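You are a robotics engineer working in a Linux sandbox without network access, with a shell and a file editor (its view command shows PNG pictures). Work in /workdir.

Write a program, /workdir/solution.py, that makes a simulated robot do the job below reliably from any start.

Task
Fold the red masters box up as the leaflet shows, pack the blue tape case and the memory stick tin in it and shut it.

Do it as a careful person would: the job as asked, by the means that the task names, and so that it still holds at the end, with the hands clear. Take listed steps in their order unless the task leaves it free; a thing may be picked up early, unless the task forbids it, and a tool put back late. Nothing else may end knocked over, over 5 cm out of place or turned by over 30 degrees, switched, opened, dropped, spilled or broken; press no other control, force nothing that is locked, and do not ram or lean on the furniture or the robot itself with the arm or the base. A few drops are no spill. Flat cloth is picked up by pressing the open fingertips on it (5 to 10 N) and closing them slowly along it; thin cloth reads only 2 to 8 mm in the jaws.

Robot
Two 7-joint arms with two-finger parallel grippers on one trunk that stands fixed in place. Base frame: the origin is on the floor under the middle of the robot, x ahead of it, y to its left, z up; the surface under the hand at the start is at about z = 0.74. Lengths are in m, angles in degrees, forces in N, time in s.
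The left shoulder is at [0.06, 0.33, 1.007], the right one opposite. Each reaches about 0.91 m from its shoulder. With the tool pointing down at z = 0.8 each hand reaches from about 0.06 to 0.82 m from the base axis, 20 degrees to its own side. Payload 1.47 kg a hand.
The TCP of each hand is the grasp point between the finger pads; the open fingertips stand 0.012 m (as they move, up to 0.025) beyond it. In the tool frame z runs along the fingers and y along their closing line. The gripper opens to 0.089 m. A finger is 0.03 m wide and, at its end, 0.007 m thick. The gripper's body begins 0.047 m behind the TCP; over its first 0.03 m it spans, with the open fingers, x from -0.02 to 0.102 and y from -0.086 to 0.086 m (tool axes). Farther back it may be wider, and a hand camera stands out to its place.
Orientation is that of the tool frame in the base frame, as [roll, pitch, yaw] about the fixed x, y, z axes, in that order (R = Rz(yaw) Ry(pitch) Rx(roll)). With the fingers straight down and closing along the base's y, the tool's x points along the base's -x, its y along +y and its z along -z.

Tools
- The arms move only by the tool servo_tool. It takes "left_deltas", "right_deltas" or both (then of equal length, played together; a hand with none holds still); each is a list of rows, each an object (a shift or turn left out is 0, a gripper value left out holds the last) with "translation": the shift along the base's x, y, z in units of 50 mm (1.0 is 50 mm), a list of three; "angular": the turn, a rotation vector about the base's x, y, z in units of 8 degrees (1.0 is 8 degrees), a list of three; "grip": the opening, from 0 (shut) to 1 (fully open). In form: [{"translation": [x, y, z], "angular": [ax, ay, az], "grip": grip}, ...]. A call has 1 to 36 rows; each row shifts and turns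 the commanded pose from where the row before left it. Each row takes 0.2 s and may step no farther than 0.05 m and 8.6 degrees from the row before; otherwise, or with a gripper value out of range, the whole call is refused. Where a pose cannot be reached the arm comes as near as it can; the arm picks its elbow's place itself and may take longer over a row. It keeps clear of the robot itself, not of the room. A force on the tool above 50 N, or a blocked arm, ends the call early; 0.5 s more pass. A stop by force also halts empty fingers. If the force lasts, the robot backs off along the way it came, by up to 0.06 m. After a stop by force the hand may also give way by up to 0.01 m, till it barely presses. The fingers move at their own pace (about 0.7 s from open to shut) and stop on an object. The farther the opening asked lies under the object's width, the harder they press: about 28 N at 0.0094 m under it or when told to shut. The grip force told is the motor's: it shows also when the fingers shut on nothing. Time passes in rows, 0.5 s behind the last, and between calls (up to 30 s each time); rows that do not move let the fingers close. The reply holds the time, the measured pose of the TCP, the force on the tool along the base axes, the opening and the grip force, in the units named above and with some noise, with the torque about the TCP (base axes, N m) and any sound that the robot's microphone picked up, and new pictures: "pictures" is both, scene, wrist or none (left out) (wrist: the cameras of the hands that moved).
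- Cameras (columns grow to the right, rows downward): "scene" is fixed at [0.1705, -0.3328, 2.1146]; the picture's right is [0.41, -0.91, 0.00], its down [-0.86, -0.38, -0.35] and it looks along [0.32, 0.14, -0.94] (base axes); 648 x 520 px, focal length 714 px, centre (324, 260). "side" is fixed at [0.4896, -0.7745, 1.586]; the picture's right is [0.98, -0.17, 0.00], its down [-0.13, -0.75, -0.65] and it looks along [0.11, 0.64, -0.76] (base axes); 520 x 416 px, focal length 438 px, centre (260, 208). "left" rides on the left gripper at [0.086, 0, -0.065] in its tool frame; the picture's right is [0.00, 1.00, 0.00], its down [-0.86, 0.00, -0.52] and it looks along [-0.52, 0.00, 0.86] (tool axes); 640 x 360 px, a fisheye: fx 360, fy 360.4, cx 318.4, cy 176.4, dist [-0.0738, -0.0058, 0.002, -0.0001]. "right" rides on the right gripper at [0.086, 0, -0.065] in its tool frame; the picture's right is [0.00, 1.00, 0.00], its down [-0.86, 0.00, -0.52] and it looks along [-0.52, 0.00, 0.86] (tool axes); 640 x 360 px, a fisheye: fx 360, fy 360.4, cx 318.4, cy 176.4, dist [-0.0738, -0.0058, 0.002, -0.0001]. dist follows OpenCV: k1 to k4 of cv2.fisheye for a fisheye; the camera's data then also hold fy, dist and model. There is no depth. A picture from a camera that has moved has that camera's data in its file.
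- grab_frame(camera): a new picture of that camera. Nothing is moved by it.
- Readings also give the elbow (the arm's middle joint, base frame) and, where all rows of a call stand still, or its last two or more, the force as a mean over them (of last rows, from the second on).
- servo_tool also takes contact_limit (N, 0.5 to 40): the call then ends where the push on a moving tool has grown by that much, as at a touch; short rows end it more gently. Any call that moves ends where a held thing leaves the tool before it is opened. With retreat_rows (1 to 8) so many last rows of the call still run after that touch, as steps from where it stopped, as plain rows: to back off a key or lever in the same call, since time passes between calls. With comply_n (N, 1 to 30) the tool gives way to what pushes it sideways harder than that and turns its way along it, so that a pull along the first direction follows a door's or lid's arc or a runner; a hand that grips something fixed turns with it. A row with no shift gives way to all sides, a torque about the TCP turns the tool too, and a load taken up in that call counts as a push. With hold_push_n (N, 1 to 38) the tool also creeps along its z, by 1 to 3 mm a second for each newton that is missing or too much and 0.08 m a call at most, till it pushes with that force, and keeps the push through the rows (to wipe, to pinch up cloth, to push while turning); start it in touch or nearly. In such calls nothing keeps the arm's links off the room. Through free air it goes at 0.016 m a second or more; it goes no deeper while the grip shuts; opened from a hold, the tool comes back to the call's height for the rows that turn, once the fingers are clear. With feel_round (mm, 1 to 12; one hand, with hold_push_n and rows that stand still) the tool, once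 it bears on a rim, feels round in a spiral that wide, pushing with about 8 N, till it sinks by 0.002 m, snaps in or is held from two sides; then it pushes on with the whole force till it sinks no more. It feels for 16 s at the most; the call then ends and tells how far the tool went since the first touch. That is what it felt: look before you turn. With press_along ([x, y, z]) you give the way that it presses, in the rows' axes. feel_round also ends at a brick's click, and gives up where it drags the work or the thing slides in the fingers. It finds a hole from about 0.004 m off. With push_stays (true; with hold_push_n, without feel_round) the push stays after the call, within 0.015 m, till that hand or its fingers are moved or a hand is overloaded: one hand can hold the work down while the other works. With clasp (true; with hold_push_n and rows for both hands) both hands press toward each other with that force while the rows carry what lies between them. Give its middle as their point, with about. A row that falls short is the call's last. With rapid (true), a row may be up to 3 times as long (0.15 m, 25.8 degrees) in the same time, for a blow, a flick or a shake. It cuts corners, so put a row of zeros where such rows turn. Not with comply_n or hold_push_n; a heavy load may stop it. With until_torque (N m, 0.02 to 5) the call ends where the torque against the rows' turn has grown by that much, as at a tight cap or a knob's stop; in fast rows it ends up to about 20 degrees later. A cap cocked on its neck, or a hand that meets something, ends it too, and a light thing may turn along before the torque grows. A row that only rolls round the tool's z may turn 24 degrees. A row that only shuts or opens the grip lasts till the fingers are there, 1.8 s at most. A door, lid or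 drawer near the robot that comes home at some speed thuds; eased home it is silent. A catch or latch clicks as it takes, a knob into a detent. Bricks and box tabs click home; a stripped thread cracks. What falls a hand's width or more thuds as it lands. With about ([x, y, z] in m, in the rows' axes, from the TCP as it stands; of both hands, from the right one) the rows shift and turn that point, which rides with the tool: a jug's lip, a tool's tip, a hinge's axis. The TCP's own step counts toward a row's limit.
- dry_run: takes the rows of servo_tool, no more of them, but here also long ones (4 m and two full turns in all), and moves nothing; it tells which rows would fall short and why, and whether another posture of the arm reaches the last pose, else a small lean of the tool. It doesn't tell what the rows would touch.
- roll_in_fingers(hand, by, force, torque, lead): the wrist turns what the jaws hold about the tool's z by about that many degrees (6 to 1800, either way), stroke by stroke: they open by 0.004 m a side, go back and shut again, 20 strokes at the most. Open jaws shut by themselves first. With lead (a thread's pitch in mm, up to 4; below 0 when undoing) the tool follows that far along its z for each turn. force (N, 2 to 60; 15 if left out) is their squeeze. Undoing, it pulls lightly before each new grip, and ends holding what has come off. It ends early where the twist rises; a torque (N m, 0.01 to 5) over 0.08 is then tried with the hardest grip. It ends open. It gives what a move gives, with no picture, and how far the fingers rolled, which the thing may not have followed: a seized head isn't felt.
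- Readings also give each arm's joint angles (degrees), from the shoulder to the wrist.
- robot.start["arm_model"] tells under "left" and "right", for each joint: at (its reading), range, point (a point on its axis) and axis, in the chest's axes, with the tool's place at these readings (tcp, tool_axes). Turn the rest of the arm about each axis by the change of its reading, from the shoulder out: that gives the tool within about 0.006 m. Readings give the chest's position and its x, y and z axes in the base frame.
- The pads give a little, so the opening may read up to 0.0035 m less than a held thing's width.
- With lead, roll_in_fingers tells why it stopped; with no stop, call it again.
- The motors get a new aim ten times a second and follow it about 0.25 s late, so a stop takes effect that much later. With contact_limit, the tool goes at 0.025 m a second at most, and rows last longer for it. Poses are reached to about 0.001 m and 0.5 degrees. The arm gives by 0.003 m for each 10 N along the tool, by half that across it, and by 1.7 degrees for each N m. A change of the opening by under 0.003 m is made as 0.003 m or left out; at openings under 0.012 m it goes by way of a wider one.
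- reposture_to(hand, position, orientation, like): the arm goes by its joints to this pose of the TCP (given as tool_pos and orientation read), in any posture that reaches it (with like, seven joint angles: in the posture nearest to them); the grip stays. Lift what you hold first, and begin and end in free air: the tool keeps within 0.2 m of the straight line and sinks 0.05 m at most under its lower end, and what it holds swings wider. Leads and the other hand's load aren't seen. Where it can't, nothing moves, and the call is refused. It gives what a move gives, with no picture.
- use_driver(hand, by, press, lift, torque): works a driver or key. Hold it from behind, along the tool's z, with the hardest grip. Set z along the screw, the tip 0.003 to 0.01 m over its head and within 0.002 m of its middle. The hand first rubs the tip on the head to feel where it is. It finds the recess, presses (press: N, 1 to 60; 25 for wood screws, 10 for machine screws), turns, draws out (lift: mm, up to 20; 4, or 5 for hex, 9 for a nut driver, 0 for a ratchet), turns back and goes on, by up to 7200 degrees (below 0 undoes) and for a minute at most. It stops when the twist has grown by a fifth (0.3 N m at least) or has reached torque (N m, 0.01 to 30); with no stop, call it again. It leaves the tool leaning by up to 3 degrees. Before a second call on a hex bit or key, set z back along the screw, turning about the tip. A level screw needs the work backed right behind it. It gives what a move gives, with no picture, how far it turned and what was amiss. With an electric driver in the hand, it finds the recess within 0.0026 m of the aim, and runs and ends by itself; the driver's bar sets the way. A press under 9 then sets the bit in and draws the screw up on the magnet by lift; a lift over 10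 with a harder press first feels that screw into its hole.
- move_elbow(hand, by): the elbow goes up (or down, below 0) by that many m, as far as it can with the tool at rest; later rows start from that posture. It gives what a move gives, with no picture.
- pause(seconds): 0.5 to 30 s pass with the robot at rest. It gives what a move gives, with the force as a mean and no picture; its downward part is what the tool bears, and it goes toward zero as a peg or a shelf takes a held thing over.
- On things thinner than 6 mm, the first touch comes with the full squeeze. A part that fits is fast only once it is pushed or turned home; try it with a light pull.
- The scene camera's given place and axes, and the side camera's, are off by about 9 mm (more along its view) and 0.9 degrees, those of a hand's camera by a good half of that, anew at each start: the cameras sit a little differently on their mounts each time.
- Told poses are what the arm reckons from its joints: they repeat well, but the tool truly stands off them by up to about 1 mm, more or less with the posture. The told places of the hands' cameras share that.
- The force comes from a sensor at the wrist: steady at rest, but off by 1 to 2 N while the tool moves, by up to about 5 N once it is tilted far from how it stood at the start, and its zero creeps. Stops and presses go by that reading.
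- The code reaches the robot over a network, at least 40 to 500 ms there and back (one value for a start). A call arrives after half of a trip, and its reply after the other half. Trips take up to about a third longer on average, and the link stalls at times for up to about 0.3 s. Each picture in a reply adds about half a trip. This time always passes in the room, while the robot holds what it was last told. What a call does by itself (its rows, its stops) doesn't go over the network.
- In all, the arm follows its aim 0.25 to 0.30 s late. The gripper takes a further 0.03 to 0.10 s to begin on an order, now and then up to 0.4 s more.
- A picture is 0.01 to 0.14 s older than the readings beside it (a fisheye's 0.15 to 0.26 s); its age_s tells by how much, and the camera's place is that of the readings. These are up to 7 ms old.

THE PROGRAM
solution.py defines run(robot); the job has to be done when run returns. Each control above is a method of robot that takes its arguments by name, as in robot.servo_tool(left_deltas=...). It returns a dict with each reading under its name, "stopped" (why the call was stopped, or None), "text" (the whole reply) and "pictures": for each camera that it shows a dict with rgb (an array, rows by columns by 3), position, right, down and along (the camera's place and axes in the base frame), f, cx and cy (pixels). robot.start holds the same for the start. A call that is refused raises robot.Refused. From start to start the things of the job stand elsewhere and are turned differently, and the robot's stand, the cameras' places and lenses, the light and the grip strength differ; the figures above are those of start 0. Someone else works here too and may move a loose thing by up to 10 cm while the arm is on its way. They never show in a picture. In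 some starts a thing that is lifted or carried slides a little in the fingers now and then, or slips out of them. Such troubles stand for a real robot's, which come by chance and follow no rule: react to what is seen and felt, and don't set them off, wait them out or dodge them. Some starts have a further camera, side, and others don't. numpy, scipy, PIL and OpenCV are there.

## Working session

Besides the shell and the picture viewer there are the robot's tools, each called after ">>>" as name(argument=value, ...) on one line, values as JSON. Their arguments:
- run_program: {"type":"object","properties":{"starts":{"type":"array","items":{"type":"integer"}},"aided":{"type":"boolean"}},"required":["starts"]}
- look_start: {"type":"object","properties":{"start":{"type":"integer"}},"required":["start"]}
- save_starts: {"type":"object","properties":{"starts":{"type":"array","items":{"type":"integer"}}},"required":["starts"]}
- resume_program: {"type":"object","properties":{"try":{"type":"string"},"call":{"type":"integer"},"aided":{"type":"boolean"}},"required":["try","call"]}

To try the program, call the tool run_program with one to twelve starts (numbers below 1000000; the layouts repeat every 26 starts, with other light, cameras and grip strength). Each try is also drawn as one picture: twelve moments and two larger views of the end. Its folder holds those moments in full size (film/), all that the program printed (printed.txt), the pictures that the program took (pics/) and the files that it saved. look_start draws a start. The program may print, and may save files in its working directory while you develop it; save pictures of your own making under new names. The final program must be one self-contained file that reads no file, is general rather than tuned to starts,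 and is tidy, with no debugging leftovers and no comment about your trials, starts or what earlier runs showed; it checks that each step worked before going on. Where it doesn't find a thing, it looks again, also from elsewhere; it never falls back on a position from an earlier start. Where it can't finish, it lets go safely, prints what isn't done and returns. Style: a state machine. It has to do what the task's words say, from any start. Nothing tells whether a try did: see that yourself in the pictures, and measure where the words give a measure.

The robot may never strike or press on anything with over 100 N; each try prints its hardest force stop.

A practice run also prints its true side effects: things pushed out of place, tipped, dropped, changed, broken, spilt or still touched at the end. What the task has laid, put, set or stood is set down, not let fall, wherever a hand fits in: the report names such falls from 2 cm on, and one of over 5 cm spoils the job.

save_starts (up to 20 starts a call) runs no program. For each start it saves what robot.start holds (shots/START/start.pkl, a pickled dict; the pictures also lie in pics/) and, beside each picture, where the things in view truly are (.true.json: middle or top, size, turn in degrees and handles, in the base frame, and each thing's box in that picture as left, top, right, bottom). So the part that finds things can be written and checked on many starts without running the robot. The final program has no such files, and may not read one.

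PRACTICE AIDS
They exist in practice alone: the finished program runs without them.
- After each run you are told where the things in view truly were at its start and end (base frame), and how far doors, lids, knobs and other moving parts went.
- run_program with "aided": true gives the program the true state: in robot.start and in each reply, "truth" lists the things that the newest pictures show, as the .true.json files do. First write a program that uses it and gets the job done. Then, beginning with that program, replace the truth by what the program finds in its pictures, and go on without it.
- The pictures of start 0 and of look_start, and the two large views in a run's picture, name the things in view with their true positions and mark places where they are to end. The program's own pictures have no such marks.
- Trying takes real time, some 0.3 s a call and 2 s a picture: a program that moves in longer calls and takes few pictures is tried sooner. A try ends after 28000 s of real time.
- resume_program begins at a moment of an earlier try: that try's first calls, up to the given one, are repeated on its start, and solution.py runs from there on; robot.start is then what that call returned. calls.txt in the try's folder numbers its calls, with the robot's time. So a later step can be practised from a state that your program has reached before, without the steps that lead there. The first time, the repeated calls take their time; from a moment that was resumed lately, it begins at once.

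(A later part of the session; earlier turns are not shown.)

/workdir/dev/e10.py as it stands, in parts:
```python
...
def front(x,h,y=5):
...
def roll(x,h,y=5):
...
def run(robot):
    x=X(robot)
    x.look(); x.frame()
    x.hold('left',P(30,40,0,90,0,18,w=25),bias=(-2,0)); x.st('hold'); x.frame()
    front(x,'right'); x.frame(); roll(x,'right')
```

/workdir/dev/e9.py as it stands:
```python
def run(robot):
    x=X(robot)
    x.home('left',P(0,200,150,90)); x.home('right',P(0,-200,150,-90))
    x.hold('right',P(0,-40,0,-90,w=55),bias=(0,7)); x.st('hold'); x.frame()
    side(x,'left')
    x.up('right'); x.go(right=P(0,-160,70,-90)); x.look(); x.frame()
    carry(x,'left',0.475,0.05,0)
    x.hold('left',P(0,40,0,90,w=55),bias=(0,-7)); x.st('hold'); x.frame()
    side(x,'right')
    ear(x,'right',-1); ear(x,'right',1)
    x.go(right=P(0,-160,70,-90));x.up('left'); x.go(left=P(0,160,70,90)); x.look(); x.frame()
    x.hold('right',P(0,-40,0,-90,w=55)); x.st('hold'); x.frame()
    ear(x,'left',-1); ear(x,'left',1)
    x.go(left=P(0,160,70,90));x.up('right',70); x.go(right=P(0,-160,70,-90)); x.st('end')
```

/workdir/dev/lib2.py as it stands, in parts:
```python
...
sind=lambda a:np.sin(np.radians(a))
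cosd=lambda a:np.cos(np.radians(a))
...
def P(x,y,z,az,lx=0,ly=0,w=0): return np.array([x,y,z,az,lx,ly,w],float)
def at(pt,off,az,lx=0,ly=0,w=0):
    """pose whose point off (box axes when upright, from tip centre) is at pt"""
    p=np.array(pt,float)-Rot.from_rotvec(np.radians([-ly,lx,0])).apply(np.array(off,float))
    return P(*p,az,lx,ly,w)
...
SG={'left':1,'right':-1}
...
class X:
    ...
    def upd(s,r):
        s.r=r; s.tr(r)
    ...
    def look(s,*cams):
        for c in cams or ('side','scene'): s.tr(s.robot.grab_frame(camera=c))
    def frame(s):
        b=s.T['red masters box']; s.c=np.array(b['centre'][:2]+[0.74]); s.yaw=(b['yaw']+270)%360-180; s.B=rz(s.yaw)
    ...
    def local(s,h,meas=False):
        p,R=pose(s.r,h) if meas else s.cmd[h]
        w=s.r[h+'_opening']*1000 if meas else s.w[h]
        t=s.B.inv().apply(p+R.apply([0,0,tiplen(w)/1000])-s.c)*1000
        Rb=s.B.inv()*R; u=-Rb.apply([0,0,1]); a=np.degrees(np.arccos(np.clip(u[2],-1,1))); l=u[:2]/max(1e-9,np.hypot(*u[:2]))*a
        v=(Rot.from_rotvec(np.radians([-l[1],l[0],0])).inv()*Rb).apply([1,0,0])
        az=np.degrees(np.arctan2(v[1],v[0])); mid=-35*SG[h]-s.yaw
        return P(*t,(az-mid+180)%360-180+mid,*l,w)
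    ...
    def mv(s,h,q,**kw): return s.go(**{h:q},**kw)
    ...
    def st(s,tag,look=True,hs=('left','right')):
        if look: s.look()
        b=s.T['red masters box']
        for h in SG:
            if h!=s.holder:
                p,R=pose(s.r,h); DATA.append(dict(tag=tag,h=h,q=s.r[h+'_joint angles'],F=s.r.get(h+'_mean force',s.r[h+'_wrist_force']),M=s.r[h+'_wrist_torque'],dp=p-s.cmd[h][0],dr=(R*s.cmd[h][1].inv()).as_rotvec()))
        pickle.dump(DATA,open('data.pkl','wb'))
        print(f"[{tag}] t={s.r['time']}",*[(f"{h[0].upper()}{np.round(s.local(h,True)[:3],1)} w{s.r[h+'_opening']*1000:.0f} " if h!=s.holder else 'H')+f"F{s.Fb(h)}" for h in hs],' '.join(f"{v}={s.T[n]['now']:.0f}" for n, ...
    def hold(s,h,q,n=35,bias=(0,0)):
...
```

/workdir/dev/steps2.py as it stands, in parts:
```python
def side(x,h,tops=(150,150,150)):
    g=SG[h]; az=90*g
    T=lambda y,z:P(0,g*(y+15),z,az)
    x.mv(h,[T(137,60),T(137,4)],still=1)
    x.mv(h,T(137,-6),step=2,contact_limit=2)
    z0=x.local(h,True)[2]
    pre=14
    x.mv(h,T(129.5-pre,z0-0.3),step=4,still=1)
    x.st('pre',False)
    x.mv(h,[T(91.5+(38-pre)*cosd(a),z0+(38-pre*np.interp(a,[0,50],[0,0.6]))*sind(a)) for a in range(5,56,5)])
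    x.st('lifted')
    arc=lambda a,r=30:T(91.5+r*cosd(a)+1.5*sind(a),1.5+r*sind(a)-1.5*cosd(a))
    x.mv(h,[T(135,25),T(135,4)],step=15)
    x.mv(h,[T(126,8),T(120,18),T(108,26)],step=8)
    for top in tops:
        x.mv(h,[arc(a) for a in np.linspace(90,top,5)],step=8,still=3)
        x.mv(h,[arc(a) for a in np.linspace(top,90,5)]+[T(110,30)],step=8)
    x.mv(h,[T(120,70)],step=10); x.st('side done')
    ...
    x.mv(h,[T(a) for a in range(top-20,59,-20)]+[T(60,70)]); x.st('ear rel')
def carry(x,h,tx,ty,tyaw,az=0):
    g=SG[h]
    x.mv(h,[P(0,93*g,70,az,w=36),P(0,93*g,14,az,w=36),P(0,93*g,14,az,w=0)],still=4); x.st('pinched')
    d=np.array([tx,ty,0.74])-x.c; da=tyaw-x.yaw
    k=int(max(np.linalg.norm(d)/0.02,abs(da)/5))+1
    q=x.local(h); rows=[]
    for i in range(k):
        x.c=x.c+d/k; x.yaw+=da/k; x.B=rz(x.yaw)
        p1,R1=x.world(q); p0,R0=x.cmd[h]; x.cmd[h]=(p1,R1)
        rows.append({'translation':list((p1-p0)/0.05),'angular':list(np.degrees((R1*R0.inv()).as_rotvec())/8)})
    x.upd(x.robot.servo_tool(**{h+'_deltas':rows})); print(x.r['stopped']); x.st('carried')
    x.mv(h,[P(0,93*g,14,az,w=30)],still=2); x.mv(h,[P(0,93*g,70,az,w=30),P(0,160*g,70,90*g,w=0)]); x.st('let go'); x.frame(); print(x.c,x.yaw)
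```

```bash
cd /workdir && ./L
```

```text
/workdir/runs/033_start25
[hold] t=73.4 HF[-4.4  8.5 34.7] R[  72.3 -215.7   70.5] w0 F[ 0.4 -0.4  0. ] LS=80 [0. 0. 1.] -90.0 0
[pre] t=80.3 HF[-3.8  8.6 34.4] R[   0.6 -143.8    0.5] w0 F[ -4.3 -21.4   8.3]  [0. 0. 1.] -90.0 0
[lifted] t=83.2 HF[-3.5  8.8 34.3] R[   1.2 -132.8   27.6] w0 F[ -6.  -22.   13.9] RS=47 [1. 0. 1.] -90.0 0
[side done] t=89.0 HF[-3.9  8.5 34.8] R[   0.4 -134.5   70. ] w0 F[ 0.3 -0.4  0.1] RS=26 [1. 0. 1.] -90.0 0
[top 140 0] t=95.8 HF[-3.4  8.  34.2] R[  0.1 -85.7  23.5] w0 F[-2.2 -5.5  3.8] RS=136 RF=-3 RB=-3 [1. 0. 1.] -90.0 0
[rel] t=98.8 HF[-3.3  7.9 34.2] R[  -0.4 -129.2   29.6] w0 F[ 0.7 -0.5  0. ] RS=73 RF=-1 RB=-1 [1. 0. 1.] -90.0 0
[top 140 0] t=101.9 HF[-3.2  7.8 34. ] R[  0.1 -85.2  23.4] w0 F[-1.9 -6.2  3.8] RS=137 RF=-5 RB=-5 [1. 0. 1.] -90.0 0
[rel] t=104.8 HF[-3.3  7.7 34.3] R[  -0.3 -129.7   29.6] w0 F[ 0.3 -0.5  0. ] RS=77 RF=-1 RB=-1 [1. 0. 1.] -90.0 0
[top 140 3] t=111.7 HF[-2.9  7.4 33.9] R[  0.2 -85.7  22.9] w0 F[-1.6 -5.4  3.5] RS=137 RF=-5 RB=-5 [1. 0. 1.] -90.0 0
[rel] t=114.6 HF[-3.   7.3 33.6] R[  -0.3 -129.5   29.6] w0 F[ 0.4 -0.5 -0.1] RS=81 RF=-1 RB=-1 [1. 0. 1.] -90.0 0
[top 140 10] t=128.4 HF[-2.6  7.  33.6] R[  0.6 -86.   23. ] w0 F[-1.6 -5.7  2.9] RS=137 RF=-5 RB=-5 [1. 0. 1.] -90.0 0
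[rel] t=131.3 HF[-2.6  7.  33.8] R[  -0.2 -129.5   29.8] w0 F[ 0.3 -0.2  0. ] RS=81 RF=-1 RB=-1 [ 1. -1.  1.] -90.0 0
[top 140 30] t=165.1 HF[-2.2  6.6 33.2] R[  0.6 -86.3  23.4] w0 F[-0.4 -5.6  2.6] RS=136 RF=-4 RB=-4 [ 2. -1.  1.] -90.0 0
[rel] t=168.1 HF[-2.2  6.4 33.1] R[  -0.3 -129.6   30.2] w0 F[ 0.4 -0.1 -0.1] RS=81 RF=-1 RB=-1 [ 2. -1.  1.] -90.0 0
[top 160 0] t=172.0 HF[-2.6  5.9 34.9] R[  0.4 -82.7  18.9] w0 F[ -6.  -13.2  15.5] RS=148 RF=-32 RB=-32 [ 2. -1.  1.] -90.0 0
[rel] t=175.7 HF[-3.   5.9 35.3] R[   0.3 -129.7   30.5] w0 F[0.4 0.  0. ] RS=85 RF=-17 RB=-17 [ 2. -1.  1.] -90.0 0
[top 160 10] t=190.3 HF[-2.6  5.8 34.8] R[  1.1 -80.1  16. ] w0 F[-2.2 -6.3  6.4] RS=154 RF=-60 RB=-59 [ 2. -1.  1.] -90.0 0
[rel] t=194.1 HF[-2.8  5.7 35. ] R[  -0.2 -129.9   29.9] w0 F[ 0.5  0.3 -0.1] RS=92 RF=-33 RB=-33 [ 2. -1.  1.] -90.0 0
[top 175 0] t=198.0 HF[-1.9  5.4 34.2] R[  1.  -78.5  13. ] w0 F[-5.6 -8.8 15.7] RS=160 RF=-77 RB=-77 [ 2. -1.  1.] -90.0 0
[rel] t=201.7 HF[-2.5  5.6 35. ] R[  -0.2 -129.6   30. ] w0 F[0.6 0.  0. ] RS=94 RF=-39 RB=-39 [ 2. -1.  1.] -90.0 0
[top 175 10] t=216.4 HF[-1.7  5.4 34. ] R[  1.3 -78.7  12.9] w0 F[-4.9 -9.8 15.5] RS=160 RF=-79 RB=-79 [ 3. -1.  1.] -90.0 0
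[rel] t=220.1 HF[-2.2  5.5 34.5] R[  -0.  -129.9   30.1] w0 F[ 0.7 -0.1  0. ] RS=96 RF=-45 RB=-45 [ 3. -1.  1.] -90.0 0
[later] t=241.4 HF[-1.9  5.  34.2] R[  -0.  -129.5   30.1] w0 F[ 0.8 -0.1 -0.1]  [ 3. -1.  1.] -90.0 0
```

```bash
cd /workdir
python3 - <<'E'
s=open('dev/steps2.py').read()
s=s.replace("def side(x,h,tops=(150,150,150)):","def side(x,h,tops=(165,165)):").replace("np.linspace(90,top,5)],step=8,still=3)","np.linspace(90,top,5)],step=8,still=15); x.st('top')")
open('dev/steps2.py','w').write(s)
s=open('dev/e10.py').read()
open('dev/steps3.py','w').write(s[:s.index('def run')])
s=open('dev/e9.py').read()
s=s.replace("0.475,0.05,0","0.51,0.05,0")+"""    x.frame()
    x.hold('left',P(30,40,0,90,0,18,w=25),bias=(-2,0)); x.st('hold'); x.frame()
    front(x,'right'); x.frame(); roll(x,'right')
"""
open('dev/e9.py','w').write(s)
E
cat dev/lib2.py dev/steps2.py dev/steps3.py dev/e9.py > solution.py
```

```text
(no output)
```

>>> run_program(starts=[25], aided=true)

```text
start 25: the program crashed; ended at 125 s after 70 calls; force stops 1, the hardest at 50 N; side effects: mb box is still touched; picture: runs/034_start25/film.png
truly, at the start (base frame, m): red masters box middle [0.56, -0.007, 0.741], turned -96.0 degrees; blue tape case middle [0.416, 0.279, 0.748], turned -84.0 degrees; red masters box inside top [0.562, -0.007, 0.743], turned -96.0 degrees; memory stick tin middle [0.495, -0.238, 0.748], turned -86.0 degrees; red masters box right front ear middle [0.458, -0.108, 0.741], turned to 0.0 degrees (shut 90.0, open 0.0); red masters box right side middle [0.549, -0.117, 0.741], turned to 0.0 degrees (shut 90.0, open 0.0); red masters box right back ear middle [0.639, -0.126, 0.741], turned to 0.0 degrees (shut 90.0, open 0.0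); red masters box left front ear middle [0.479, 0.112, 0.741], turned to 0.0 degrees (shut 90.0, open 0.0); red masters box front wall middle [0.469, 0.002, 0.741], turned to -0.0 degrees (shut 90.0, open 0.0); red masters box wall top middle [0.447, 0.004, 0.741], turned to 0.0 degrees (shut 90.0, open 0.0); red masters box inner wall middle [0.425, 0.006, 0.741], turned to 0.0 degrees (shut 90.0, open 0.0); red masters box left side middle [0.571, 0.103, 0.741], turned to 0.0 degrees (shut 90.0, open 0.0); red masters box back wall middle [0.65, -0.016, 0.741], turned to 0.0 degrees (shut 90.0, open 0.0); red masters box right lid wing middle [0.728, -0.125, 0.741], turned to 0.0 degrees (shut 90.0, open 0.0); red masters box left back ear middle [0.66, 0.094, 0.741], turned to 0.0 degrees (shut 90.0, open 0.0); box leaflet middle [0.776, -0.38, 0.873], turned -74.0 degrees
truly, at the end (base frame, m): red masters box middle [0.525, 0.054, 0.741], turned -81.0 degrees; blue tape case middle [0.416, 0.279, 0.748], turned -84.0 degrees; red masters box inside top [0.526, 0.055, 0.743], turned -81.0 degrees; memory stick tin middle [0.495, -0.238, 0.748], turned -86.0 degrees; red masters box right back ear middle [0.628, -0.019, 0.76], turned to 4.2 degrees (shut 90.0, open 0.0); red masters box left side middle [0.51, 0.145, 0.761], turned to 89.9 degrees (shut 90.0, open 0.0); red masters box right side middle [0.539, -0.035, 0.761], turned to 92.8 degrees (shut 90.0, open 0.0); red masters box back wall middle [0.614, 0.069, 0.741], turned to 0.0 degrees (shut 90.0, open 0.0); red masters box front wall middle [0.435, 0.04, 0.742], turned to 0.0 degrees (shut 90.0, open 0.0); red masters box left back ear middle [0.593, 0.171, 0.76], turned to -34.4 degrees (shut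 90.0, open 0.0); red masters box right lid wing middle [0.717, -0.017, 0.742], turned to 0.0 degrees (shut 90.0, open 0.0); red masters box left front ear middle [0.421, 0.144, 0.76], turned to -34.4 degrees (shut 90.0, open 0.0); red masters box wall top middle [0.413, 0.036, 0.742], turned to 0.1 degrees (shut 90.0, open 0.0); red masters box right front ear middle [0.454, -0.03, 0.759], turned to 51.3 degrees (shut 90.0, open 0.0); red masters box inner wall middle [0.391, 0.033, 0.742], turned to -0.0 degrees (shut 90.0, open 0.0); red masters box lid middle [0.699, 0.083, 0.741], turned to -0.0 degrees (shut 90.0, open 0.0)
truly, parts that move: red masters box right front ear turns from 90 (shut) to 0 (open) degrees: 0 at the start, -68.5 to 94.9 on the way, 51.3 at the end; red masters box right side turns from 90 (shut) to 0 (open) degrees: 0 at the start, 0 to 157.3 on the way, 92.8 at the end; red masters box right back ear turns from 90 (shut) to 0 (open) degrees: 0 at the start, -68.4 to 4.2 on the way, 4.2 at the end; red masters box left front ear turns from 90 (shut) to 0 (open) degrees: 0 at the start, -68.2 to 0 on the way, -34.4 at the end; red masters box front wall turns from 90 (shut) to 0 (open) degrees: -0 at the start, -0 to 0.3 on the way, 0 at the end; red masters box wall top turns from 90 (shut) to 0 (open) degrees: 0 at the start, 0 to 0.1 on the way, 0.1 at the end; red masters box inner wall turns from 90 (shut) to 0 (open) degrees: 0 at the start, 0 to 0 on the way, -0 at the end; red masters box left side turns from 90 (shut) to 0 (open) degrees: 0 at the start, 0 to 157.3 on the way, 89.9 at the end
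Traceback (most recent call last):
  File "solution.py", line 217, in run
    ear(x,'right',-1); ear(x,'right',1)
                       ~~~^^^^^^^^^^^^^
  File "solution.py", line 155, in ear
    x.mv(h,[T(a) for a in range(-40,top+1,10)],still=3)
    ~~~~^^^^^^^^^^^^^^^^^^^^^^^^^^^^^^^^^^^^^^^^^^^^^^^
  File "solution.py", line 106, in mv
    def mv(s,h,q,**kw): return s.go(**{h:q},**kw)
                               ~~~~^^^^^^^^^^^^^^
  File "solution.py", line 101, in go
    if 'passed its limit' in r['stopped']: raise RuntimeError('force stop')
                                           ^^^^^^^^^^^^^^^^^^^^^^^^^^^^^^^^
RuntimeError: force stop
```

```bash
cd /workdir && ./L
```

```text
/workdir/runs/034_start25
[hold] t=16.9 L[ -1.  199.9 162.6] w89 F[-0.1 -0.  -0. ] HF[-3.8 -8.  34.5]  [1. 1. 1.] -96.0 0
[pre] t=23.0 L[ -0.  144.    0.7] w0 F[-6.  16.   6.5] HF[-3.3 -7.7 33.9]  [1. 0. 1.] -96.0 0
[lifted] t=26.0 L[  0.4 134.4  26.3] w0 F[-5.2 16.8  8. ] HF[-3.3 -8.2 34. ] LS=44 [1. 0. 1.] -96.0 0
[top] t=35.8 L[ 2.  80.3 17.3] w0 F[-6.1  6.6 14. ] HF[-2.6 -7.6 33.6] LS=152 LF=-48 LB=-48 [1. 0. 1.] -96.0 0
[top] t=45.5 L[ 0.9 79.9 13.9] w0 F[-4.6  6.4  9.3] HF[-2.2 -7.3 33.4] LS=157 LF=-68 LB=-68 [1. 0. 1.] -96.0 0
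[side done] t=51.3 L[  0.8 135.8  69.8] w0 F[-0.1 -0.  -0.1] HF[-2.3 -7.2 33.6] LS=92 LF=-34 LB=-34 [1. 0. 1.] -96.0 0
   STOP stopped in row 2 (right hand): the held thing left the tool; the commanded pose is now the measured one
[pinched] t=61.3 L[ 0.7 94.  13.7] w3 F[-0.1  0.1  0. ] R[  -1.4 -160.3   70. ] w0 F[ 0.3 -0.3  0. ] LS=90 [-0.  3.  2.] -96.0 0
None
[carried] t=63.4 L[ 1.1 93.8 14. ] w3 F[ 0.1 -0.1 -0.1] R[  33.8 -215.2   70. ] w0 F[ 0.4 -0.4 -0.2]  [1. 2. 2.] -90.0 0
[let go] t=69.3 L[  1.3 160.6  70.4] w0 F[-0.1 -0.1 -0.2] R[  33.8 -215.2   69.9] w0 F[ 0.4 -0.4  0. ]  [1. 2. 2.] -90.0 0
[0.51 0.05 0.74] 0.0
[hold] t=75.2 HF[-4.6  8.1 34.6] R[  32.5 -217.    70.4] w0 F[ 0.2 -0.4 -0. ]  [ 1. -1.  1.] -90.0 0
[pre] t=81.2 HF[-4.5  8.3 34.5] R[   0.5 -143.8    0.5] w0 F[ -4.8 -19.4   8.7]  [0. 0. 1.] -90.0 0
[lifted] t=84.4 HF[-4.   8.6 35.1] R[   1.4 -132.4   28.1] w0 F[ -6.  -20.   12.6] RS=47 [0. 1. 1.] -90.0 0
[top] t=94.3 HF[-3.7  8.1 34.8] R[  1.3 -78.5  15.5] w0 F[-5.  -7.7 13.4] RS=156 RF=-62 RB=-62 [0. 1. 1.] -90.0 0
[top] t=104.0 HF[-3.5  7.7 34.7] R[  0.7 -79.1  14. ] w0 F[-1.9 -6.7  8. ] RS=157 RF=-68 RB=-68 [1. 0. 1.] -90.0 0
[side done] t=109.4 HF[-3.7  7.4 35.1] R[   0.8 -134.8   69.9] w0 F[ 0.3 -0.5 -0.1] RS=92 RF=-36 RB=-36 [1. 0. 1.] -90.0 0
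[ear rel] t=119.3 HF[ 4.3  3.6 33.2] R[-96.4 -79.2  70.4] w0 F[ 0.6 -0.3  0. ] RS=91 RF=51 [17. -3.  1.] -82.0 0
   STOP stopped in row 13 (left hand): the force on the tool passed its limit at 50 N (the readings are from after the stop); the commanded pose is now the measured one
```

```bash
cd /workdir
python3 - <<'E'
s=open('dev/steps2.py').read()
a=s.index("    for top in tops:"); b=s.index("def carry")
s=s[:a]+'''    def ang():
        q=x.local(h,True); dy=91.5-(g*q[1]-15); dz=q[2]-1.5
        return 180-np.degrees(np.arctan2(dz,dy)-1.5/np.hypot(dy,dz))
    top=tops[0]; c=top+4
    x.mv(h,[arc(a) for a in np.linspace(90,c,5)],step=8,still=8)
    for i in range(3):
        e=top-ang(); x.st(f'top {ang():.1f}')
        if e<1: break
        c+=e; x.mv(h,arc(c),still=6)
    x.upd(x.robot.pause(seconds=3)); x.st(f'top {ang():.1f}')
    x.mv(h,[arc(a) for a in np.linspace(top,90,5)]+[T(110,30),T(120,70)],step=10); x.st('side done')
def ear(x,h,e,top=145):
    g=SG[h]; az=90*g
    def T(a,z=None,r=28):
        if z is None: z=np.interp(a,[60,110,130],[6,14,7])
        u=np.array([e*cosd(a),-g*sind(a)]); n=np.array([e*sind(a),g*cosd(a)])
        c=np.array([68*e,g*93])+r*u+(1.5+abs(n[0])*7+abs(n[1])*15)*n
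        return P(*c,z,az)
    x.mv(h,[T(-55,70),T(-55)])
    x.mv(h,[T(a) for a in range(-45,top+1,10)],still=12); x.st('ear in')
    x.mv(h,[T(a) for a in range(top-20,59,-20)]+[T(60,70)]); x.st('ear rel')
'''+s[b:]
s=s.replace("tops=(165,165)","tops=(149,)")
open('dev/steps2.py','w').write(s)
s=open('dev/steps3.py').read()
a=s.index("    r=27"); b=s.index("    r=24")
s=s[:a]+'''    for px,z in ((-62,68),(-54,68),(-47,67),(-41,63),(-37,56),(-35,48),(-35,38)):
        x.mv(h,T(px,z),step=5,still=1); x.st(f'roll {px} {z}')
'''+s[b:]
open('dev/steps3.py','w').write(s)
E
cat dev/lib2.py dev/steps2.py dev/steps3.py dev/e9.py > solution.py
```

```text
(no output)
```

>>> run_program(starts=[25], aided=true)

```text
start 25: the program ran to its end; ended at 252 s after 201 calls; force stops 0; side effects: mb box is still touched; mb box inner is still touched; picture: runs/035_start25/film.png
truly, at the start (base frame, m): red masters box middle [0.56, -0.007, 0.741], turned -96.0 degrees; blue tape case middle [0.416, 0.279, 0.748], turned -84.0 degrees; red masters box inside top [0.562, -0.007, 0.743], turned -96.0 degrees; memory stick tin middle [0.495, -0.238, 0.748], turned -86.0 degrees; red masters box right front ear middle [0.458, -0.108, 0.741], turned to 0.0 degrees (shut 90.0, open 0.0); red masters box right side middle [0.549, -0.117, 0.741], turned to 0.0 degrees (shut 90.0, open 0.0); red masters box right back ear middle [0.639, -0.126, 0.741], turned to 0.0 degrees (shut 90.0, open 0.0); red masters box left front ear middle [0.479, 0.112, 0.741], turned to 0.0 degrees (shut 90.0, open 0.0); red masters box front wall middle [0.469, 0.002, 0.741], turned to -0.0 degrees (shut 90.0, open 0.0); red masters box wall top middle [0.447, 0.004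, 0.741], turned to 0.0 degrees (shut 90.0, open 0.0); red masters box inner wall middle [0.425, 0.006, 0.741], turned to 0.0 degrees (shut 90.0, open 0.0); red masters box left side middle [0.571, 0.103, 0.741], turned to 0.0 degrees (shut 90.0, open 0.0); red masters box back wall middle [0.65, -0.016, 0.741], turned to 0.0 degrees (shut 90.0, open 0.0); red masters box right lid wing middle [0.728, -0.125, 0.741], turned to 0.0 degrees (shut 90.0, open 0.0); red masters box left back ear middle [0.66, 0.094, 0.741], turned to 0.0 degrees (shut 90.0, open 0.0); box leaflet middle [0.776, -0.38, 0.873], turned -74.0 degrees
truly, at the end (base frame, m): red masters box middle [0.517, 0.051, 0.741], turned -89.0 degrees; blue tape case middle [0.416, 0.279, 0.748], turned -84.0 degrees; red masters box inside top [0.518, 0.051, 0.743], turned -89.0 degrees; memory stick tin middle [0.495, -0.238, 0.748], turned -86.0 degrees; red masters box inner wall middle [0.468, 0.051, 0.793], turned to 8.4 degrees (shut 90.0, open 0.0); red masters box left back ear middle [0.587, 0.125, 0.764], turned to 81.8 degrees (shut 90.0, open 0.0); red masters box wall top middle [0.449, 0.05, 0.782], turned to 50.6 degrees (shut 90.0, open 0.0); red masters box left side middle [0.516, 0.146, 0.76], turned to 79.7 degrees (shut 90.0, open 0.0); red masters box front wall middle [0.446, 0.05, 0.761], turned to 91.5 degrees (shut 90.0, open 0.0); red masters box back wall middle [0.607, 0.052, 0.741], turned to 0.1 degrees (shut 90.0, open 0.0); red masters box left front ear middle [0.452, 0.122, 0.764], turned to 99.5 degrees (shut 90.0, open 0.0); red masters box right front ear middle [0.453, -0.021, 0.763], turned to 98.6 degrees (shut 90.0, open 0.0); red masters box right back ear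 middle [0.588, -0.021, 0.763], turned to 82.4 degrees (shut 90.0, open 0.0); red masters box right side middle [0.518, -0.043, 0.76], turned to 81.9 degrees (shut 90.0, open 0.0); red masters box lid middle [0.693, 0.053, 0.742], turned to -0.1 degrees (shut 90.0, open 0.0); red masters box left lid wing middle [0.695, 0.154, 0.742], turned to 0.0 degrees (shut 90.0, open 0.0)
truly, parts that move: red masters box right front ear turns from 90 (shut) to 0 (open) degrees: 0 at the start, -40.7 to 148.6 on the way, 98.6 at the end; red masters box right side turns from 90 (shut) to 0 (open) degrees: 0 at the start, 0 to 149.4 on the way, 81.9 at the end; red masters box right back ear turns from 90 (shut) to 0 (open) degrees: 0 at the start, -40.6 to 146.3 on the way, 82.4 at the end; red masters box left front ear turns from 90 (shut) to 0 (open) degrees: 0 at the start, -46.6 to 145.1 on the way, 99.5 at the end; red masters box front wall turns from 90 (shut) to 0 (open) degrees: -0 at the start, -0 to 93.2 on the way, 91.5 at the end; red masters box wall top turns from 90 (shut) to 0 (open) degrees: 0 at the start, 0 to 53.5 on the way, 50.6 at the end; red masters box inner wall turns from 90 (shut) to 0 (open) degrees: 0 at the start, 0 to 12.8 on the way, 8.4 at the end; red masters box left side turns from 90 (shut) to 0 (open) degrees: 0 at the start, 0 to 150.9 on the way, 79.7 at the end
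```

```bash
cd /workdir && ./L 200
```

```text
/workdir/runs/035_start25
[hold] t=16.9 L[ -0.6 199.8 163.1] w89 F[-0.  0. -0.] HF[-4.7 -8.6 34.7]  [1. 1. 1.] -96.0 0
[pre] t=23.1 L[  0.  144.2   0.4] w0 F[-4.6 16.3  6.3] HF[-4.3 -7.5 34.4]  [1. 0. 1.] -96.0 0
[lifted] t=26.0 L[  0.3 134.2  26.6] w0 F[-4.9 16.8  8.2] HF[-4.3 -7.8 34.4] LS=44 [1. 0. 1.] -96.0 0
[top 142.5] t=34.5 L[ 1.6 82.8 21.6] w0 F[-4.1  5.   9.5] HF[-4.  -7.5 34.2] LS=142 LF=-17 LB=-17 [1. 0. 1.] -96.0 0
[top 146.1] t=37.3 L[ 1.6 81.5 20.1] w0 F[-3.9  5.7 10.9] HF[-3.9 -7.5 34.1] LS=146 LF=-26 LB=-26 [1. 0. 1.] -96.0 0
[top 147.9] t=40.0 L[ 1.7 81.  19.3] w0 F[-3.7  5.2 11.4] HF[-3.8 -7.4 34.1] LS=147 LF=-30 LB=-30 [1. 0. 1.] -96.0 0
[top 151.1] t=46.4 L[ 1.7 80.1 17.8] w0 F[-2.6  4.4  9.6] HF[-3.6 -7.3 33.9] LS=151 LF=-47 LB=-47 [1. 0. 1.] -96.0 0
[side done] t=50.9 L[  0.  135.6  68.6] w0 F[ 0.   0.  -0.1] HF[-3.7 -7.  34. ] LS=89 LF=-22 LB=-22 [1. 0. 1.] -96.0 0
   STOP stopped in row 2 (right hand): the held thing left the tool; the commanded pose is now the measured one
[pinched] t=62.1 L[ 0.7 93.8 13.3] w3 F[-0.  0.  0.] R[  -1.3 -160.4   70.2] w0 F[ 0.2 -0.3 -0. ]  [-0.  2.  2.] -96.0 0
None
[carried] t=64.3 L[ 0.6 94.1 13.2] w3 F[-0.2 -0.2  0.1] R[  34.  -215.4   70.2] w0 F[ 0.2 -0.4 -0.1]  [0. 2. 2.] -90.0 0
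[let go] t=70.0 L[  0.7 160.6  69. ] w0 F[-0.1  0.  -0.1] R[  34.  -215.4   70.2] w0 F[ 0.2 -0.5 -0.1]  [0. 2. 2.] -90.0 0
[0.51 0.05 0.74] 0.0
[hold] t=75.6 HF[-4.1  7.8 34.5] R[  33.5 -217.4   70.6] w0 F[ 0.4 -0.3 -0.1]  [ 1. -1.  1.] -90.0 0
[pre] t=81.7 HF[-3.6  7.9 34.8] R[   0.7 -143.8    0.4] w0 F[ -5.4 -18.9   8.8]  [0. 0. 1.] -90.0 0
[lifted] t=84.8 HF[-3.4  8.1 34.8] R[   1.4 -133.8   26.2] w0 F[ -4.6 -19.4   9.5] RS=43 [0. 1. 1.] -90.0 0
[top 143.0] t=93.4 HF[-3.3  7.8 34.8] R[  2.  -82.7  21.3] w0 F[-1.7 -6.5  8.4] RS=142 RF=-16 RB=-16 [0. 1. 1.] -90.0 0
[top 147.2] t=96.2 HF[-3.2  7.8 34.6] R[  1.8 -81.5  19.4] w0 F[-2.9 -7.1 11.4] RS=146 RF=-28 RB=-28 [1. 1. 1.] -90.0 0
[top 148.9] t=98.9 HF[-3.   7.7 34.6] R[  2.  -81.   18.7] w0 F[-2.8 -6.7 11.4] RS=148 RF=-33 RB=-33 [1. 1. 1.] -90.0 0
[top 150.5] t=103.1 HF[-3.   7.7 34.6] R[  2.2 -80.6  17.9] w0 F[-1.9 -5.7 10. ] RS=149 RF=-41 RB=-41 [1. 1. 1.] -90.0 0
[side done] t=106.9 HF[-3.1  7.5 34.8] R[   0.9 -135.7   69.8] w0 F[ 0.4 -0.5 -0.1] RS=88 RF=-19 RB=-19 [1. 0. 1.] -90.0 0
[ear in] t=116.9 HF[-2.8  6.9 34.5] R[-53.7 -63.3   6.8] w0 F[ 0.2  0.1 -0. ] RS=86 RF=148 [1. 0. 1.] -90.0 0
[ear rel] t=119.4 HF[-2.4  6.7 34. ] R[-93.5 -77.1  69.5] w0 F[ 0.5 -0.5  0.6] RS=84 RF=84 [1. 0. 1.] -90.0 0
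[ear in] t=129.3 HF[-2.5  6.3 34.1] R[ 56.8 -62.8   6.8] w0 F[0.9 0.2 0.4] RS=86 RB=146 [1. 0. 1.] -90.0 0
[ear rel] t=131.8 HF[-2.5  6.2 34.1] R[ 96.1 -76.7  69.4] w0 F[ 0.4 -0.6 -0.6] RS=84 RB=82 [ 1. -1.  1.] -90.0 0
   STOP stopped in row 2 (left hand): the held thing left the tool; the commanded pose is now the measured one
[hold] t=143.9 L[ -1.9 160.8  70.3] w0 F[-0.1 -0.   0. ] HF[-3.8 -2.5 34.2]  [1. 1. 1.] -90.0 0
[ear in] t=153.2 L[-55.6  62.    7.6] w0 F[-0.5 -0.7  0.4] HF[-3.9 -2.5 34.8] LS=87 LF=145 [0. 1. 1.] -90.0 0
[ear rel] t=155.8 L[-95.8  76.2  70.4] w0 F[ 0.  -0.1  0.2] HF[-3.7 -2.4 34.7] LS=84 LF=82 [0. 1. 1.] -90.0 0
[ear in] t=165.6 L[55.1 62.2  7. ] w0 F[ 0.2 -0.7  0.3] HF[-3.6 -2.  34.7] LS=87 LB=145 [0. 1. 1.] -90.0 0
[ear rel] t=168.9 L[95.  76.4 69.6] w0 F[-0.2 -0.1  0.1] HF[-3.4 -1.9 34.6] LS=84 LB=82 [1. 1. 1.] -90.0 0
   STOP stopped in row 2 (right hand): the held thing left the tool; the commanded pose is now the measured one
[end] t=174.4 L[  0.3 159.5  69.1] w0 F[ 0.  -0.1  0.1] R[   0.1 -159.9   69.8] w0 F[ 0.4  0.1 -0.6]  [0. 0. 2.] -90.0 0
[hold] t=180.0 HF[-2.4 -1.5 34.4] R[  -0.2 -160.2   70.3] w0 F[ 0.5 -0.  -0.2]  [2. 0. 1.] -90.0 0
z0 0.5538152889144055
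[pre] t=187.6 HF[-3.2 -1.2 35.9] R[-169.2   -4.2    0.9] w43 F[-9.  -0.9  2.2]  [0. 0. 1.] -90.0 0
[raised] t=190.3 HF[-3.  -1.3 35.8] R[-167.8   -4.2    8.4] w43 F[-7.6  0.1  0.3] FW=5 WT=4 IW=3 [0. 0. 1.] -90.0 0
[swapped] t=192.8 HF[-2.5 -1.4 35.6] R[-167.5   -5.1    8.4] w44 F[-8.3 -0.6  0.3]  [1. 0. 1.] -90.0 0
[level] t=195.8 HF[-2.2 -1.4 35.4] R[-165.3   -4.9    3.4] w44 F[-7.9 -1.2  0.5]  [1. 0. 1.] -90.0 0
[lift 20] t=197.9 HF[-2.2 -1.4 35.5] R[-160.4   -5.    12.7] w43 F[-5.5 -2.  -0.1] FW=11 WT=8 IW=7 [1. 0. 1.] -90.0 0
[lift 30] t=200.0 HF[-2.1 -1.3 35.5] R[-152.4   -4.5   21.9] w44 F[-5.6 -1.   0.2] FW=16 WT=13 IW=11 [1. 0. 1.] -90.0 0
[lift 60] t=203.2 HF[-2.4 -1.3 35.6] R[-118.2   -4.1   48.3] w44 F[-1.5 -0.1 -0.5] FW=54 WT=9 IW=8 [1. 0. 1.] -90.0 0
[lift 90] t=205.9 HF[-2.3 -1.4 35.5] R[-84.1  -3.9  58.4] w44 F[-1.2  0.7 -0.6] LF=89 RF=89 FW=88 WT=6 IW=5 [1. 0. 1.] -90.0 0
[rel] t=210.1 HF[-2.5 -1.3 35.6] R[-179.9   -4.9   40.2] w44 F[ 0.7 -0.1 -0.2] LF=82 RF=84 FW=44 WT=1 IW=1 [1. 0. 1.] -90.0 0
[wall up] t=217.1 HF[-2.2 -1.3 35.4] R[-99.9  -4.5  67.8] w40 F[-1.4  0.2 -0.8] LS=84 LF=90 RF=90 FW=91 WT=6 IW=4 [0. 0. 1.] -90.0 0
[roll -62 68] t=219.2 HF[-2.3 -1.3 35.4] R[-90.4  -4.   68.3] w40 F[-2.2 -0.1 -0.8] WT=9 IW=7 [0. 0. 1.] -90.0 0
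[roll -54 68] t=221.2 HF[-2.2 -1.2 35.4] R[-82.7  -3.5  68. ] w41 F[-2.7  0.8 -0.5] LF=96 RF=96 WT=12 IW=10 [0. 0. 1.] -90.0 0
[roll -47 67] t=223.2 HF[-2.2 -1.2 35.2] R[-75.6  -3.8  67.7] w41 F[-3.3  0.5 -0.4] LF=103 RF=104 FW=92 WT=14 IW=12 [0. 0. 1.] -90.0 0
[roll -41 63] t=225.1 HF[-2.1 -1.3 35.2] R[-69.4  -3.7  64.7] w42 F[-3.   0.2  0.9] LF=106 RF=106 WT=18 [0. 0. 1.] -90.0 0
[roll -37 56] t=227.0 HF[-2.  -1.1 35.1] R[-63.3  -3.7  60.3] w42 F[-1.1 -0.2  3.2] LS=83 WT=23 IW=13 [0. 0. 1.] -90.0 0
[roll -35 48] t=229.1 HF[-2.  -1.3 35.3] R[-60.4  -3.1  52.8] w43 F[-0.5 -0.3  4.4] LF=104 WT=27 [0. 0. 1.] -90.0 0
[roll -35 38] t=231.0 HF[-2.  -1.2 35.4] R[-60.   -2.4  42.9] w43 F[-0.2  0.3  4.9] LF=104 RF=104 WT=34 [0. 0. 1.] -90.0 0
[roll 105] t=233.2 HF[-0.8 -1.5 34.7] R[-58.   -2.8  40.2] w34 F[-6.3 -2.6 11.2] RS=83 LF=108 RF=110 WT=35 IW=11 [0. 0. 1.] -90.0 0
2.7
[roll 120] t=235.3 HF[ 0.5 -1.7 34.3] R[-59.5  -1.7  38. ] w32 F[-10.6  -5.6  18.9] LF=120 RF=123 FW=93 [0. 0. 1.] -90.0 0
3.8
   STOP stopped in row 4 (left hand): the held thing left the tool; the commanded pose is now the measured one
[roll 135] t=237.8 HF[ 1.2 -1.2 34.7] R[-62.4  -0.4  30.1] w29 F[-8.1 -1.9 13.6] LS=79 LF=98 RF=103 FW=92 WT=40 [1. 0. 1.] -89.0 0
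6.1
[roll 150] t=240.4 HF[ 1.  -1.3 33.1] R[-62.1  -0.2  29.9] w29 F[-9.3 -3.8 20.5] LF=100 RF=107 IW=9 [1. 0. 1.] -89.0 0
19.4
[roll 165] t=242.3 HF[ 1.3 -1.3 33.1] R[-62.1   0.3  29.6] w29 F[-8.3 -4.3 23.9] WT=42 IW=7 [1. 0. 1.] -89.0 0
19.1
[roll 180] t=244.2 HF[ 0.6 -1.1 33.4] R[-62.8   0.1  28.9] w29 F[-2.8 -1.  21.9] LF=99 RF=99 WT=45 IW=5 [1. 0. 1.] -89.0 0
20.0
[pinch] t=246.4 HF[ 0.5 -1.  33.3] R[-62.9   0.1  28.8] w29 F[-3.  -1.  21.8] RF=98 [1. 0. 1.] -89.0 0
0.029 19.5
[open] t=250.0 HF[-2.5 -0.6 33.9] R[-65.   -2.   18.6] w44 F[0.5 2.1 6.3] LS=80 LF=101 RF=100 WT=54 IW=9 [1. 0. 1.] -89.0 0
[up] t=251.7 HF[-2.3 -0.8 33.8] R[-67.3  -5.4  69.2] w41 F[ 0.9  0.1 -0.4] LF=100 RF=99 WT=51 [1. 0. 1.] -89.0 0
```

```bash
cd /workdir && awk '$2>205 && $2<224' runs/035*/calls.txt | tr '\n' ';'
cat > dev/e12.py <<'E'
def run(robot):
    x=X(robot); x.holder='left'; h='right'; g=-1; y=5; az=-90; w=40
    x.look(); x.frame()
    T=lambda px,z,w=w,lx=0:at([px,g*y,z],[w/2+7,0,0],az,lx,0,w)
    x.mv(h,[T(-150,45)])
    x.mv(h,[T(-71.5-66*cosd(a)-1.5*sind(a),1.5+66*sind(a)) for a in range(40,91,10)],step=10,pictures='wrist'); x.st('wall up')
    for px,z in ((-54,68),(-47,67),(-37,56),(-35,48),(-35,38)):
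        x.mv(h,T(px,z),step=5,still=1,pictures='wrist'); x.st(f'roll {px} {z}')
E
cat dev/lib2.py dev/e12.py > solution.py
```

```text
144 205.9 s servo_tool;145 206.1 s grab_frame;146 206.4 s grab_frame;147 210.1 s servo_tool;148 210.2 s grab_frame;149 210.5 s grab_frame;150 213.8 s servo_tool;151 217.1 s servo_tool;152 217.3 s grab_frame;153 217.6 s grab_frame;154 219.2 s servo_tool;155 219.4 s grab_frame;156 219.7 s grab_frame;157 221.2 s servo_tool;158 221.4 s grab_frame;159 221.7 s grab_frame;160 223.2 s servo_tool;161 223.3 s grab_frame;162 223.7 s grab_frame;
```

>>> resume_program(try="035_start25", call=149, aided=true)

```text
start 25: the program ran to its end; ended at 229 s after 21 calls; force stops 0; side effects: mb box is still touched; mb box inner is still touched; picture: runs/036_start25/film.png
truly, at the start (base frame, m): red masters box middle [0.56, -0.007, 0.741], turned -96.0 degrees; blue tape case middle [0.416, 0.279, 0.748], turned -84.0 degrees; red masters box inside top [0.562, -0.007, 0.743], turned -96.0 degrees; memory stick tin middle [0.495, -0.238, 0.748], turned -86.0 degrees; red masters box right front ear middle [0.458, -0.108, 0.741], turned to 0.0 degrees (shut 90.0, open 0.0); red masters box right side middle [0.549, -0.117, 0.741], turned to 0.0 degrees (shut 90.0, open 0.0); red masters box right back ear middle [0.639, -0.126, 0.741], turned to 0.0 degrees (shut 90.0, open 0.0); red masters box left front ear middle [0.479, 0.112, 0.741], turned to 0.0 degrees (shut 90.0, open 0.0); red masters box front wall middle [0.469, 0.002, 0.741], turned to -0.0 degrees (shut 90.0, open 0.0); red masters box wall top middle [0.447, 0.004, 0.741], turned to 0.0 degrees (shut 90.0, open 0.0); red masters box inner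 wall middle [0.425, 0.006, 0.741], turned to 0.0 degrees (shut 90.0, open 0.0); red masters box left side middle [0.571, 0.103, 0.741], turned to 0.0 degrees (shut 90.0, open 0.0); red masters box back wall middle [0.65, -0.016, 0.741], turned to 0.0 degrees (shut 90.0, open 0.0); red masters box right lid wing middle [0.728, -0.125, 0.741], turned to 0.0 degrees (shut 90.0, open 0.0); red masters box left back ear middle [0.66, 0.094, 0.741], turned to 0.0 degrees (shut 90.0, open 0.0); box leaflet middle [0.776, -0.38, 0.873], turned -74.0 degrees
truly, at the end (base frame, m): red masters box middle [0.516, 0.051, 0.741], turned -90.0 degrees; blue tape case middle [0.416, 0.279, 0.748], turned -84.0 degrees; red masters box inside top [0.518, 0.051, 0.743], turned -90.0 degrees; memory stick tin middle [0.495, -0.238, 0.748], turned -86.0 degrees; red masters box inner wall middle [0.464, 0.05, 0.797], turned to 12.3 degrees (shut 90.0, open 0.0); red masters box wall top middle [0.448, 0.05, 0.782], turned to 34.4 degrees (shut 90.0, open 0.0); red masters box front wall middle [0.445, 0.05, 0.761], turned to 91.8 degrees (shut 90.0, open 0.0); red masters box left back ear middle [0.587, 0.124, 0.763], turned to 81.8 degrees (shut 90.0, open 0.0); red masters box left side middle [0.516, 0.145, 0.76], turned to 82.9 degrees (shut 90.0, open 0.0); red masters box right front ear middle [0.454, -0.021, 0.763], turned to 103.5 degrees (shut 90.0, open 0.0); red masters box back wall middle [0.607, 0.052, 0.741], turned to 0.1 degrees (shut 90.0, open 0.0); red masters box left front ear middle [0.453, 0.121, 0.763], turned to 103.3 degrees (shut 90.0, open 0.0); red masters box right side middle [0.517, -0.043, 0.761], turned to 83.0 degrees (shut 90.0, open 0.0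); red masters box right back ear middle [0.588, -0.021, 0.763], turned to 82.4 degrees (shut 90.0, open 0.0); red masters box lid middle [0.693, 0.052, 0.742], turned to -0.1 degrees (shut 90.0, open 0.0); red masters box left lid wing middle [0.694, 0.153, 0.742], turned to 0.0 degrees (shut 90.0, open 0.0)
truly, parts that move: red masters box right front ear turns from 90 (shut) to 0 (open) degrees: 0 at the start, -40.7 to 148.6 on the way, 103.5 at the end; red masters box right side turns from 90 (shut) to 0 (open) degrees: 0 at the start, 0 to 149.4 on the way, 83 at the end; red masters box right back ear turns from 90 (shut) to 0 (open) degrees: 0 at the start, -40.6 to 146.3 on the way, 82.4 at the end; red masters box left front ear turns from 90 (shut) to 0 (open) degrees: 0 at the start, -46.6 to 145.1 on the way, 103.3 at the end; red masters box front wall turns from 90 (shut) to 0 (open) degrees: -0 at the start, -0 to 91.8 on the way, 91.8 at the end; red masters box wall top turns from 90 (shut) to 0 (open) degrees: 0 at the start, 0 to 34.4 on the way, 34.4 at the end; red masters box inner wall turns from 90 (shut) to 0 (open) degrees: 0 at the start, 0 to 12.7 on the way, 12.3 at the end; red masters box left side turns from 90 (shut) to 0 (open) degrees: 0 at the start, 0 to 150.9 on the way, 82.9 at the end
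```

```bash
cd /workdir && ./L 200; ./M right 2 1.0
```

```text
/workdir/runs/036_start25
[wall up] t=217.7 HF[-2.4 -1.3 35.4] R[-100.5   -4.2   66.3] w40 F[-1.4  0.3 -0.4] LS=84 RS=84 LF=90 RF=90 LB=82 RB=82 FW=91 WT=5 IW=4 [0. 0. 1.] -90.0 0
[roll -54 68] t=220.2 HF[-2.2 -1.2 35.4] R[-83.1  -3.9  66.9] w41 F[-2.9  0.5 -0.6] LF=97 RF=97 WT=12 IW=9 [0. 0. 1.] -90.0 0
[roll -47 67] t=222.2 HF[-2.1 -1.3 35.4] R[-75.3  -4.1  66.3] w41 F[-3.3  0.4 -0.2] LF=104 RF=104 FW=92 WT=14 IW=12 [0. 0. 1.] -90.0 0
[roll -37 56] t=224.4 HF[-2.1 -1.3 35.3] R[-63.2  -3.6  58.3] w42 F[-1.1 -0.4  3.5] WT=24 IW=13 [0. 0. 1.] -90.0 0
[roll -35 48] t=226.4 HF[-2.1 -1.2 35.1] R[-61.3  -3.   51.1] w43 F[-0.7 -0.1  4.7] WT=28 [0. 0. 1.] -90.0 0
[roll -35 38] t=228.4 HF[-2.1 -1.3 35.3] R[-60.3  -2.3  42.3] w43 F[-0.3 -0.4  4.9] WT=34 [0. 0. 1.] -90.0 0
```

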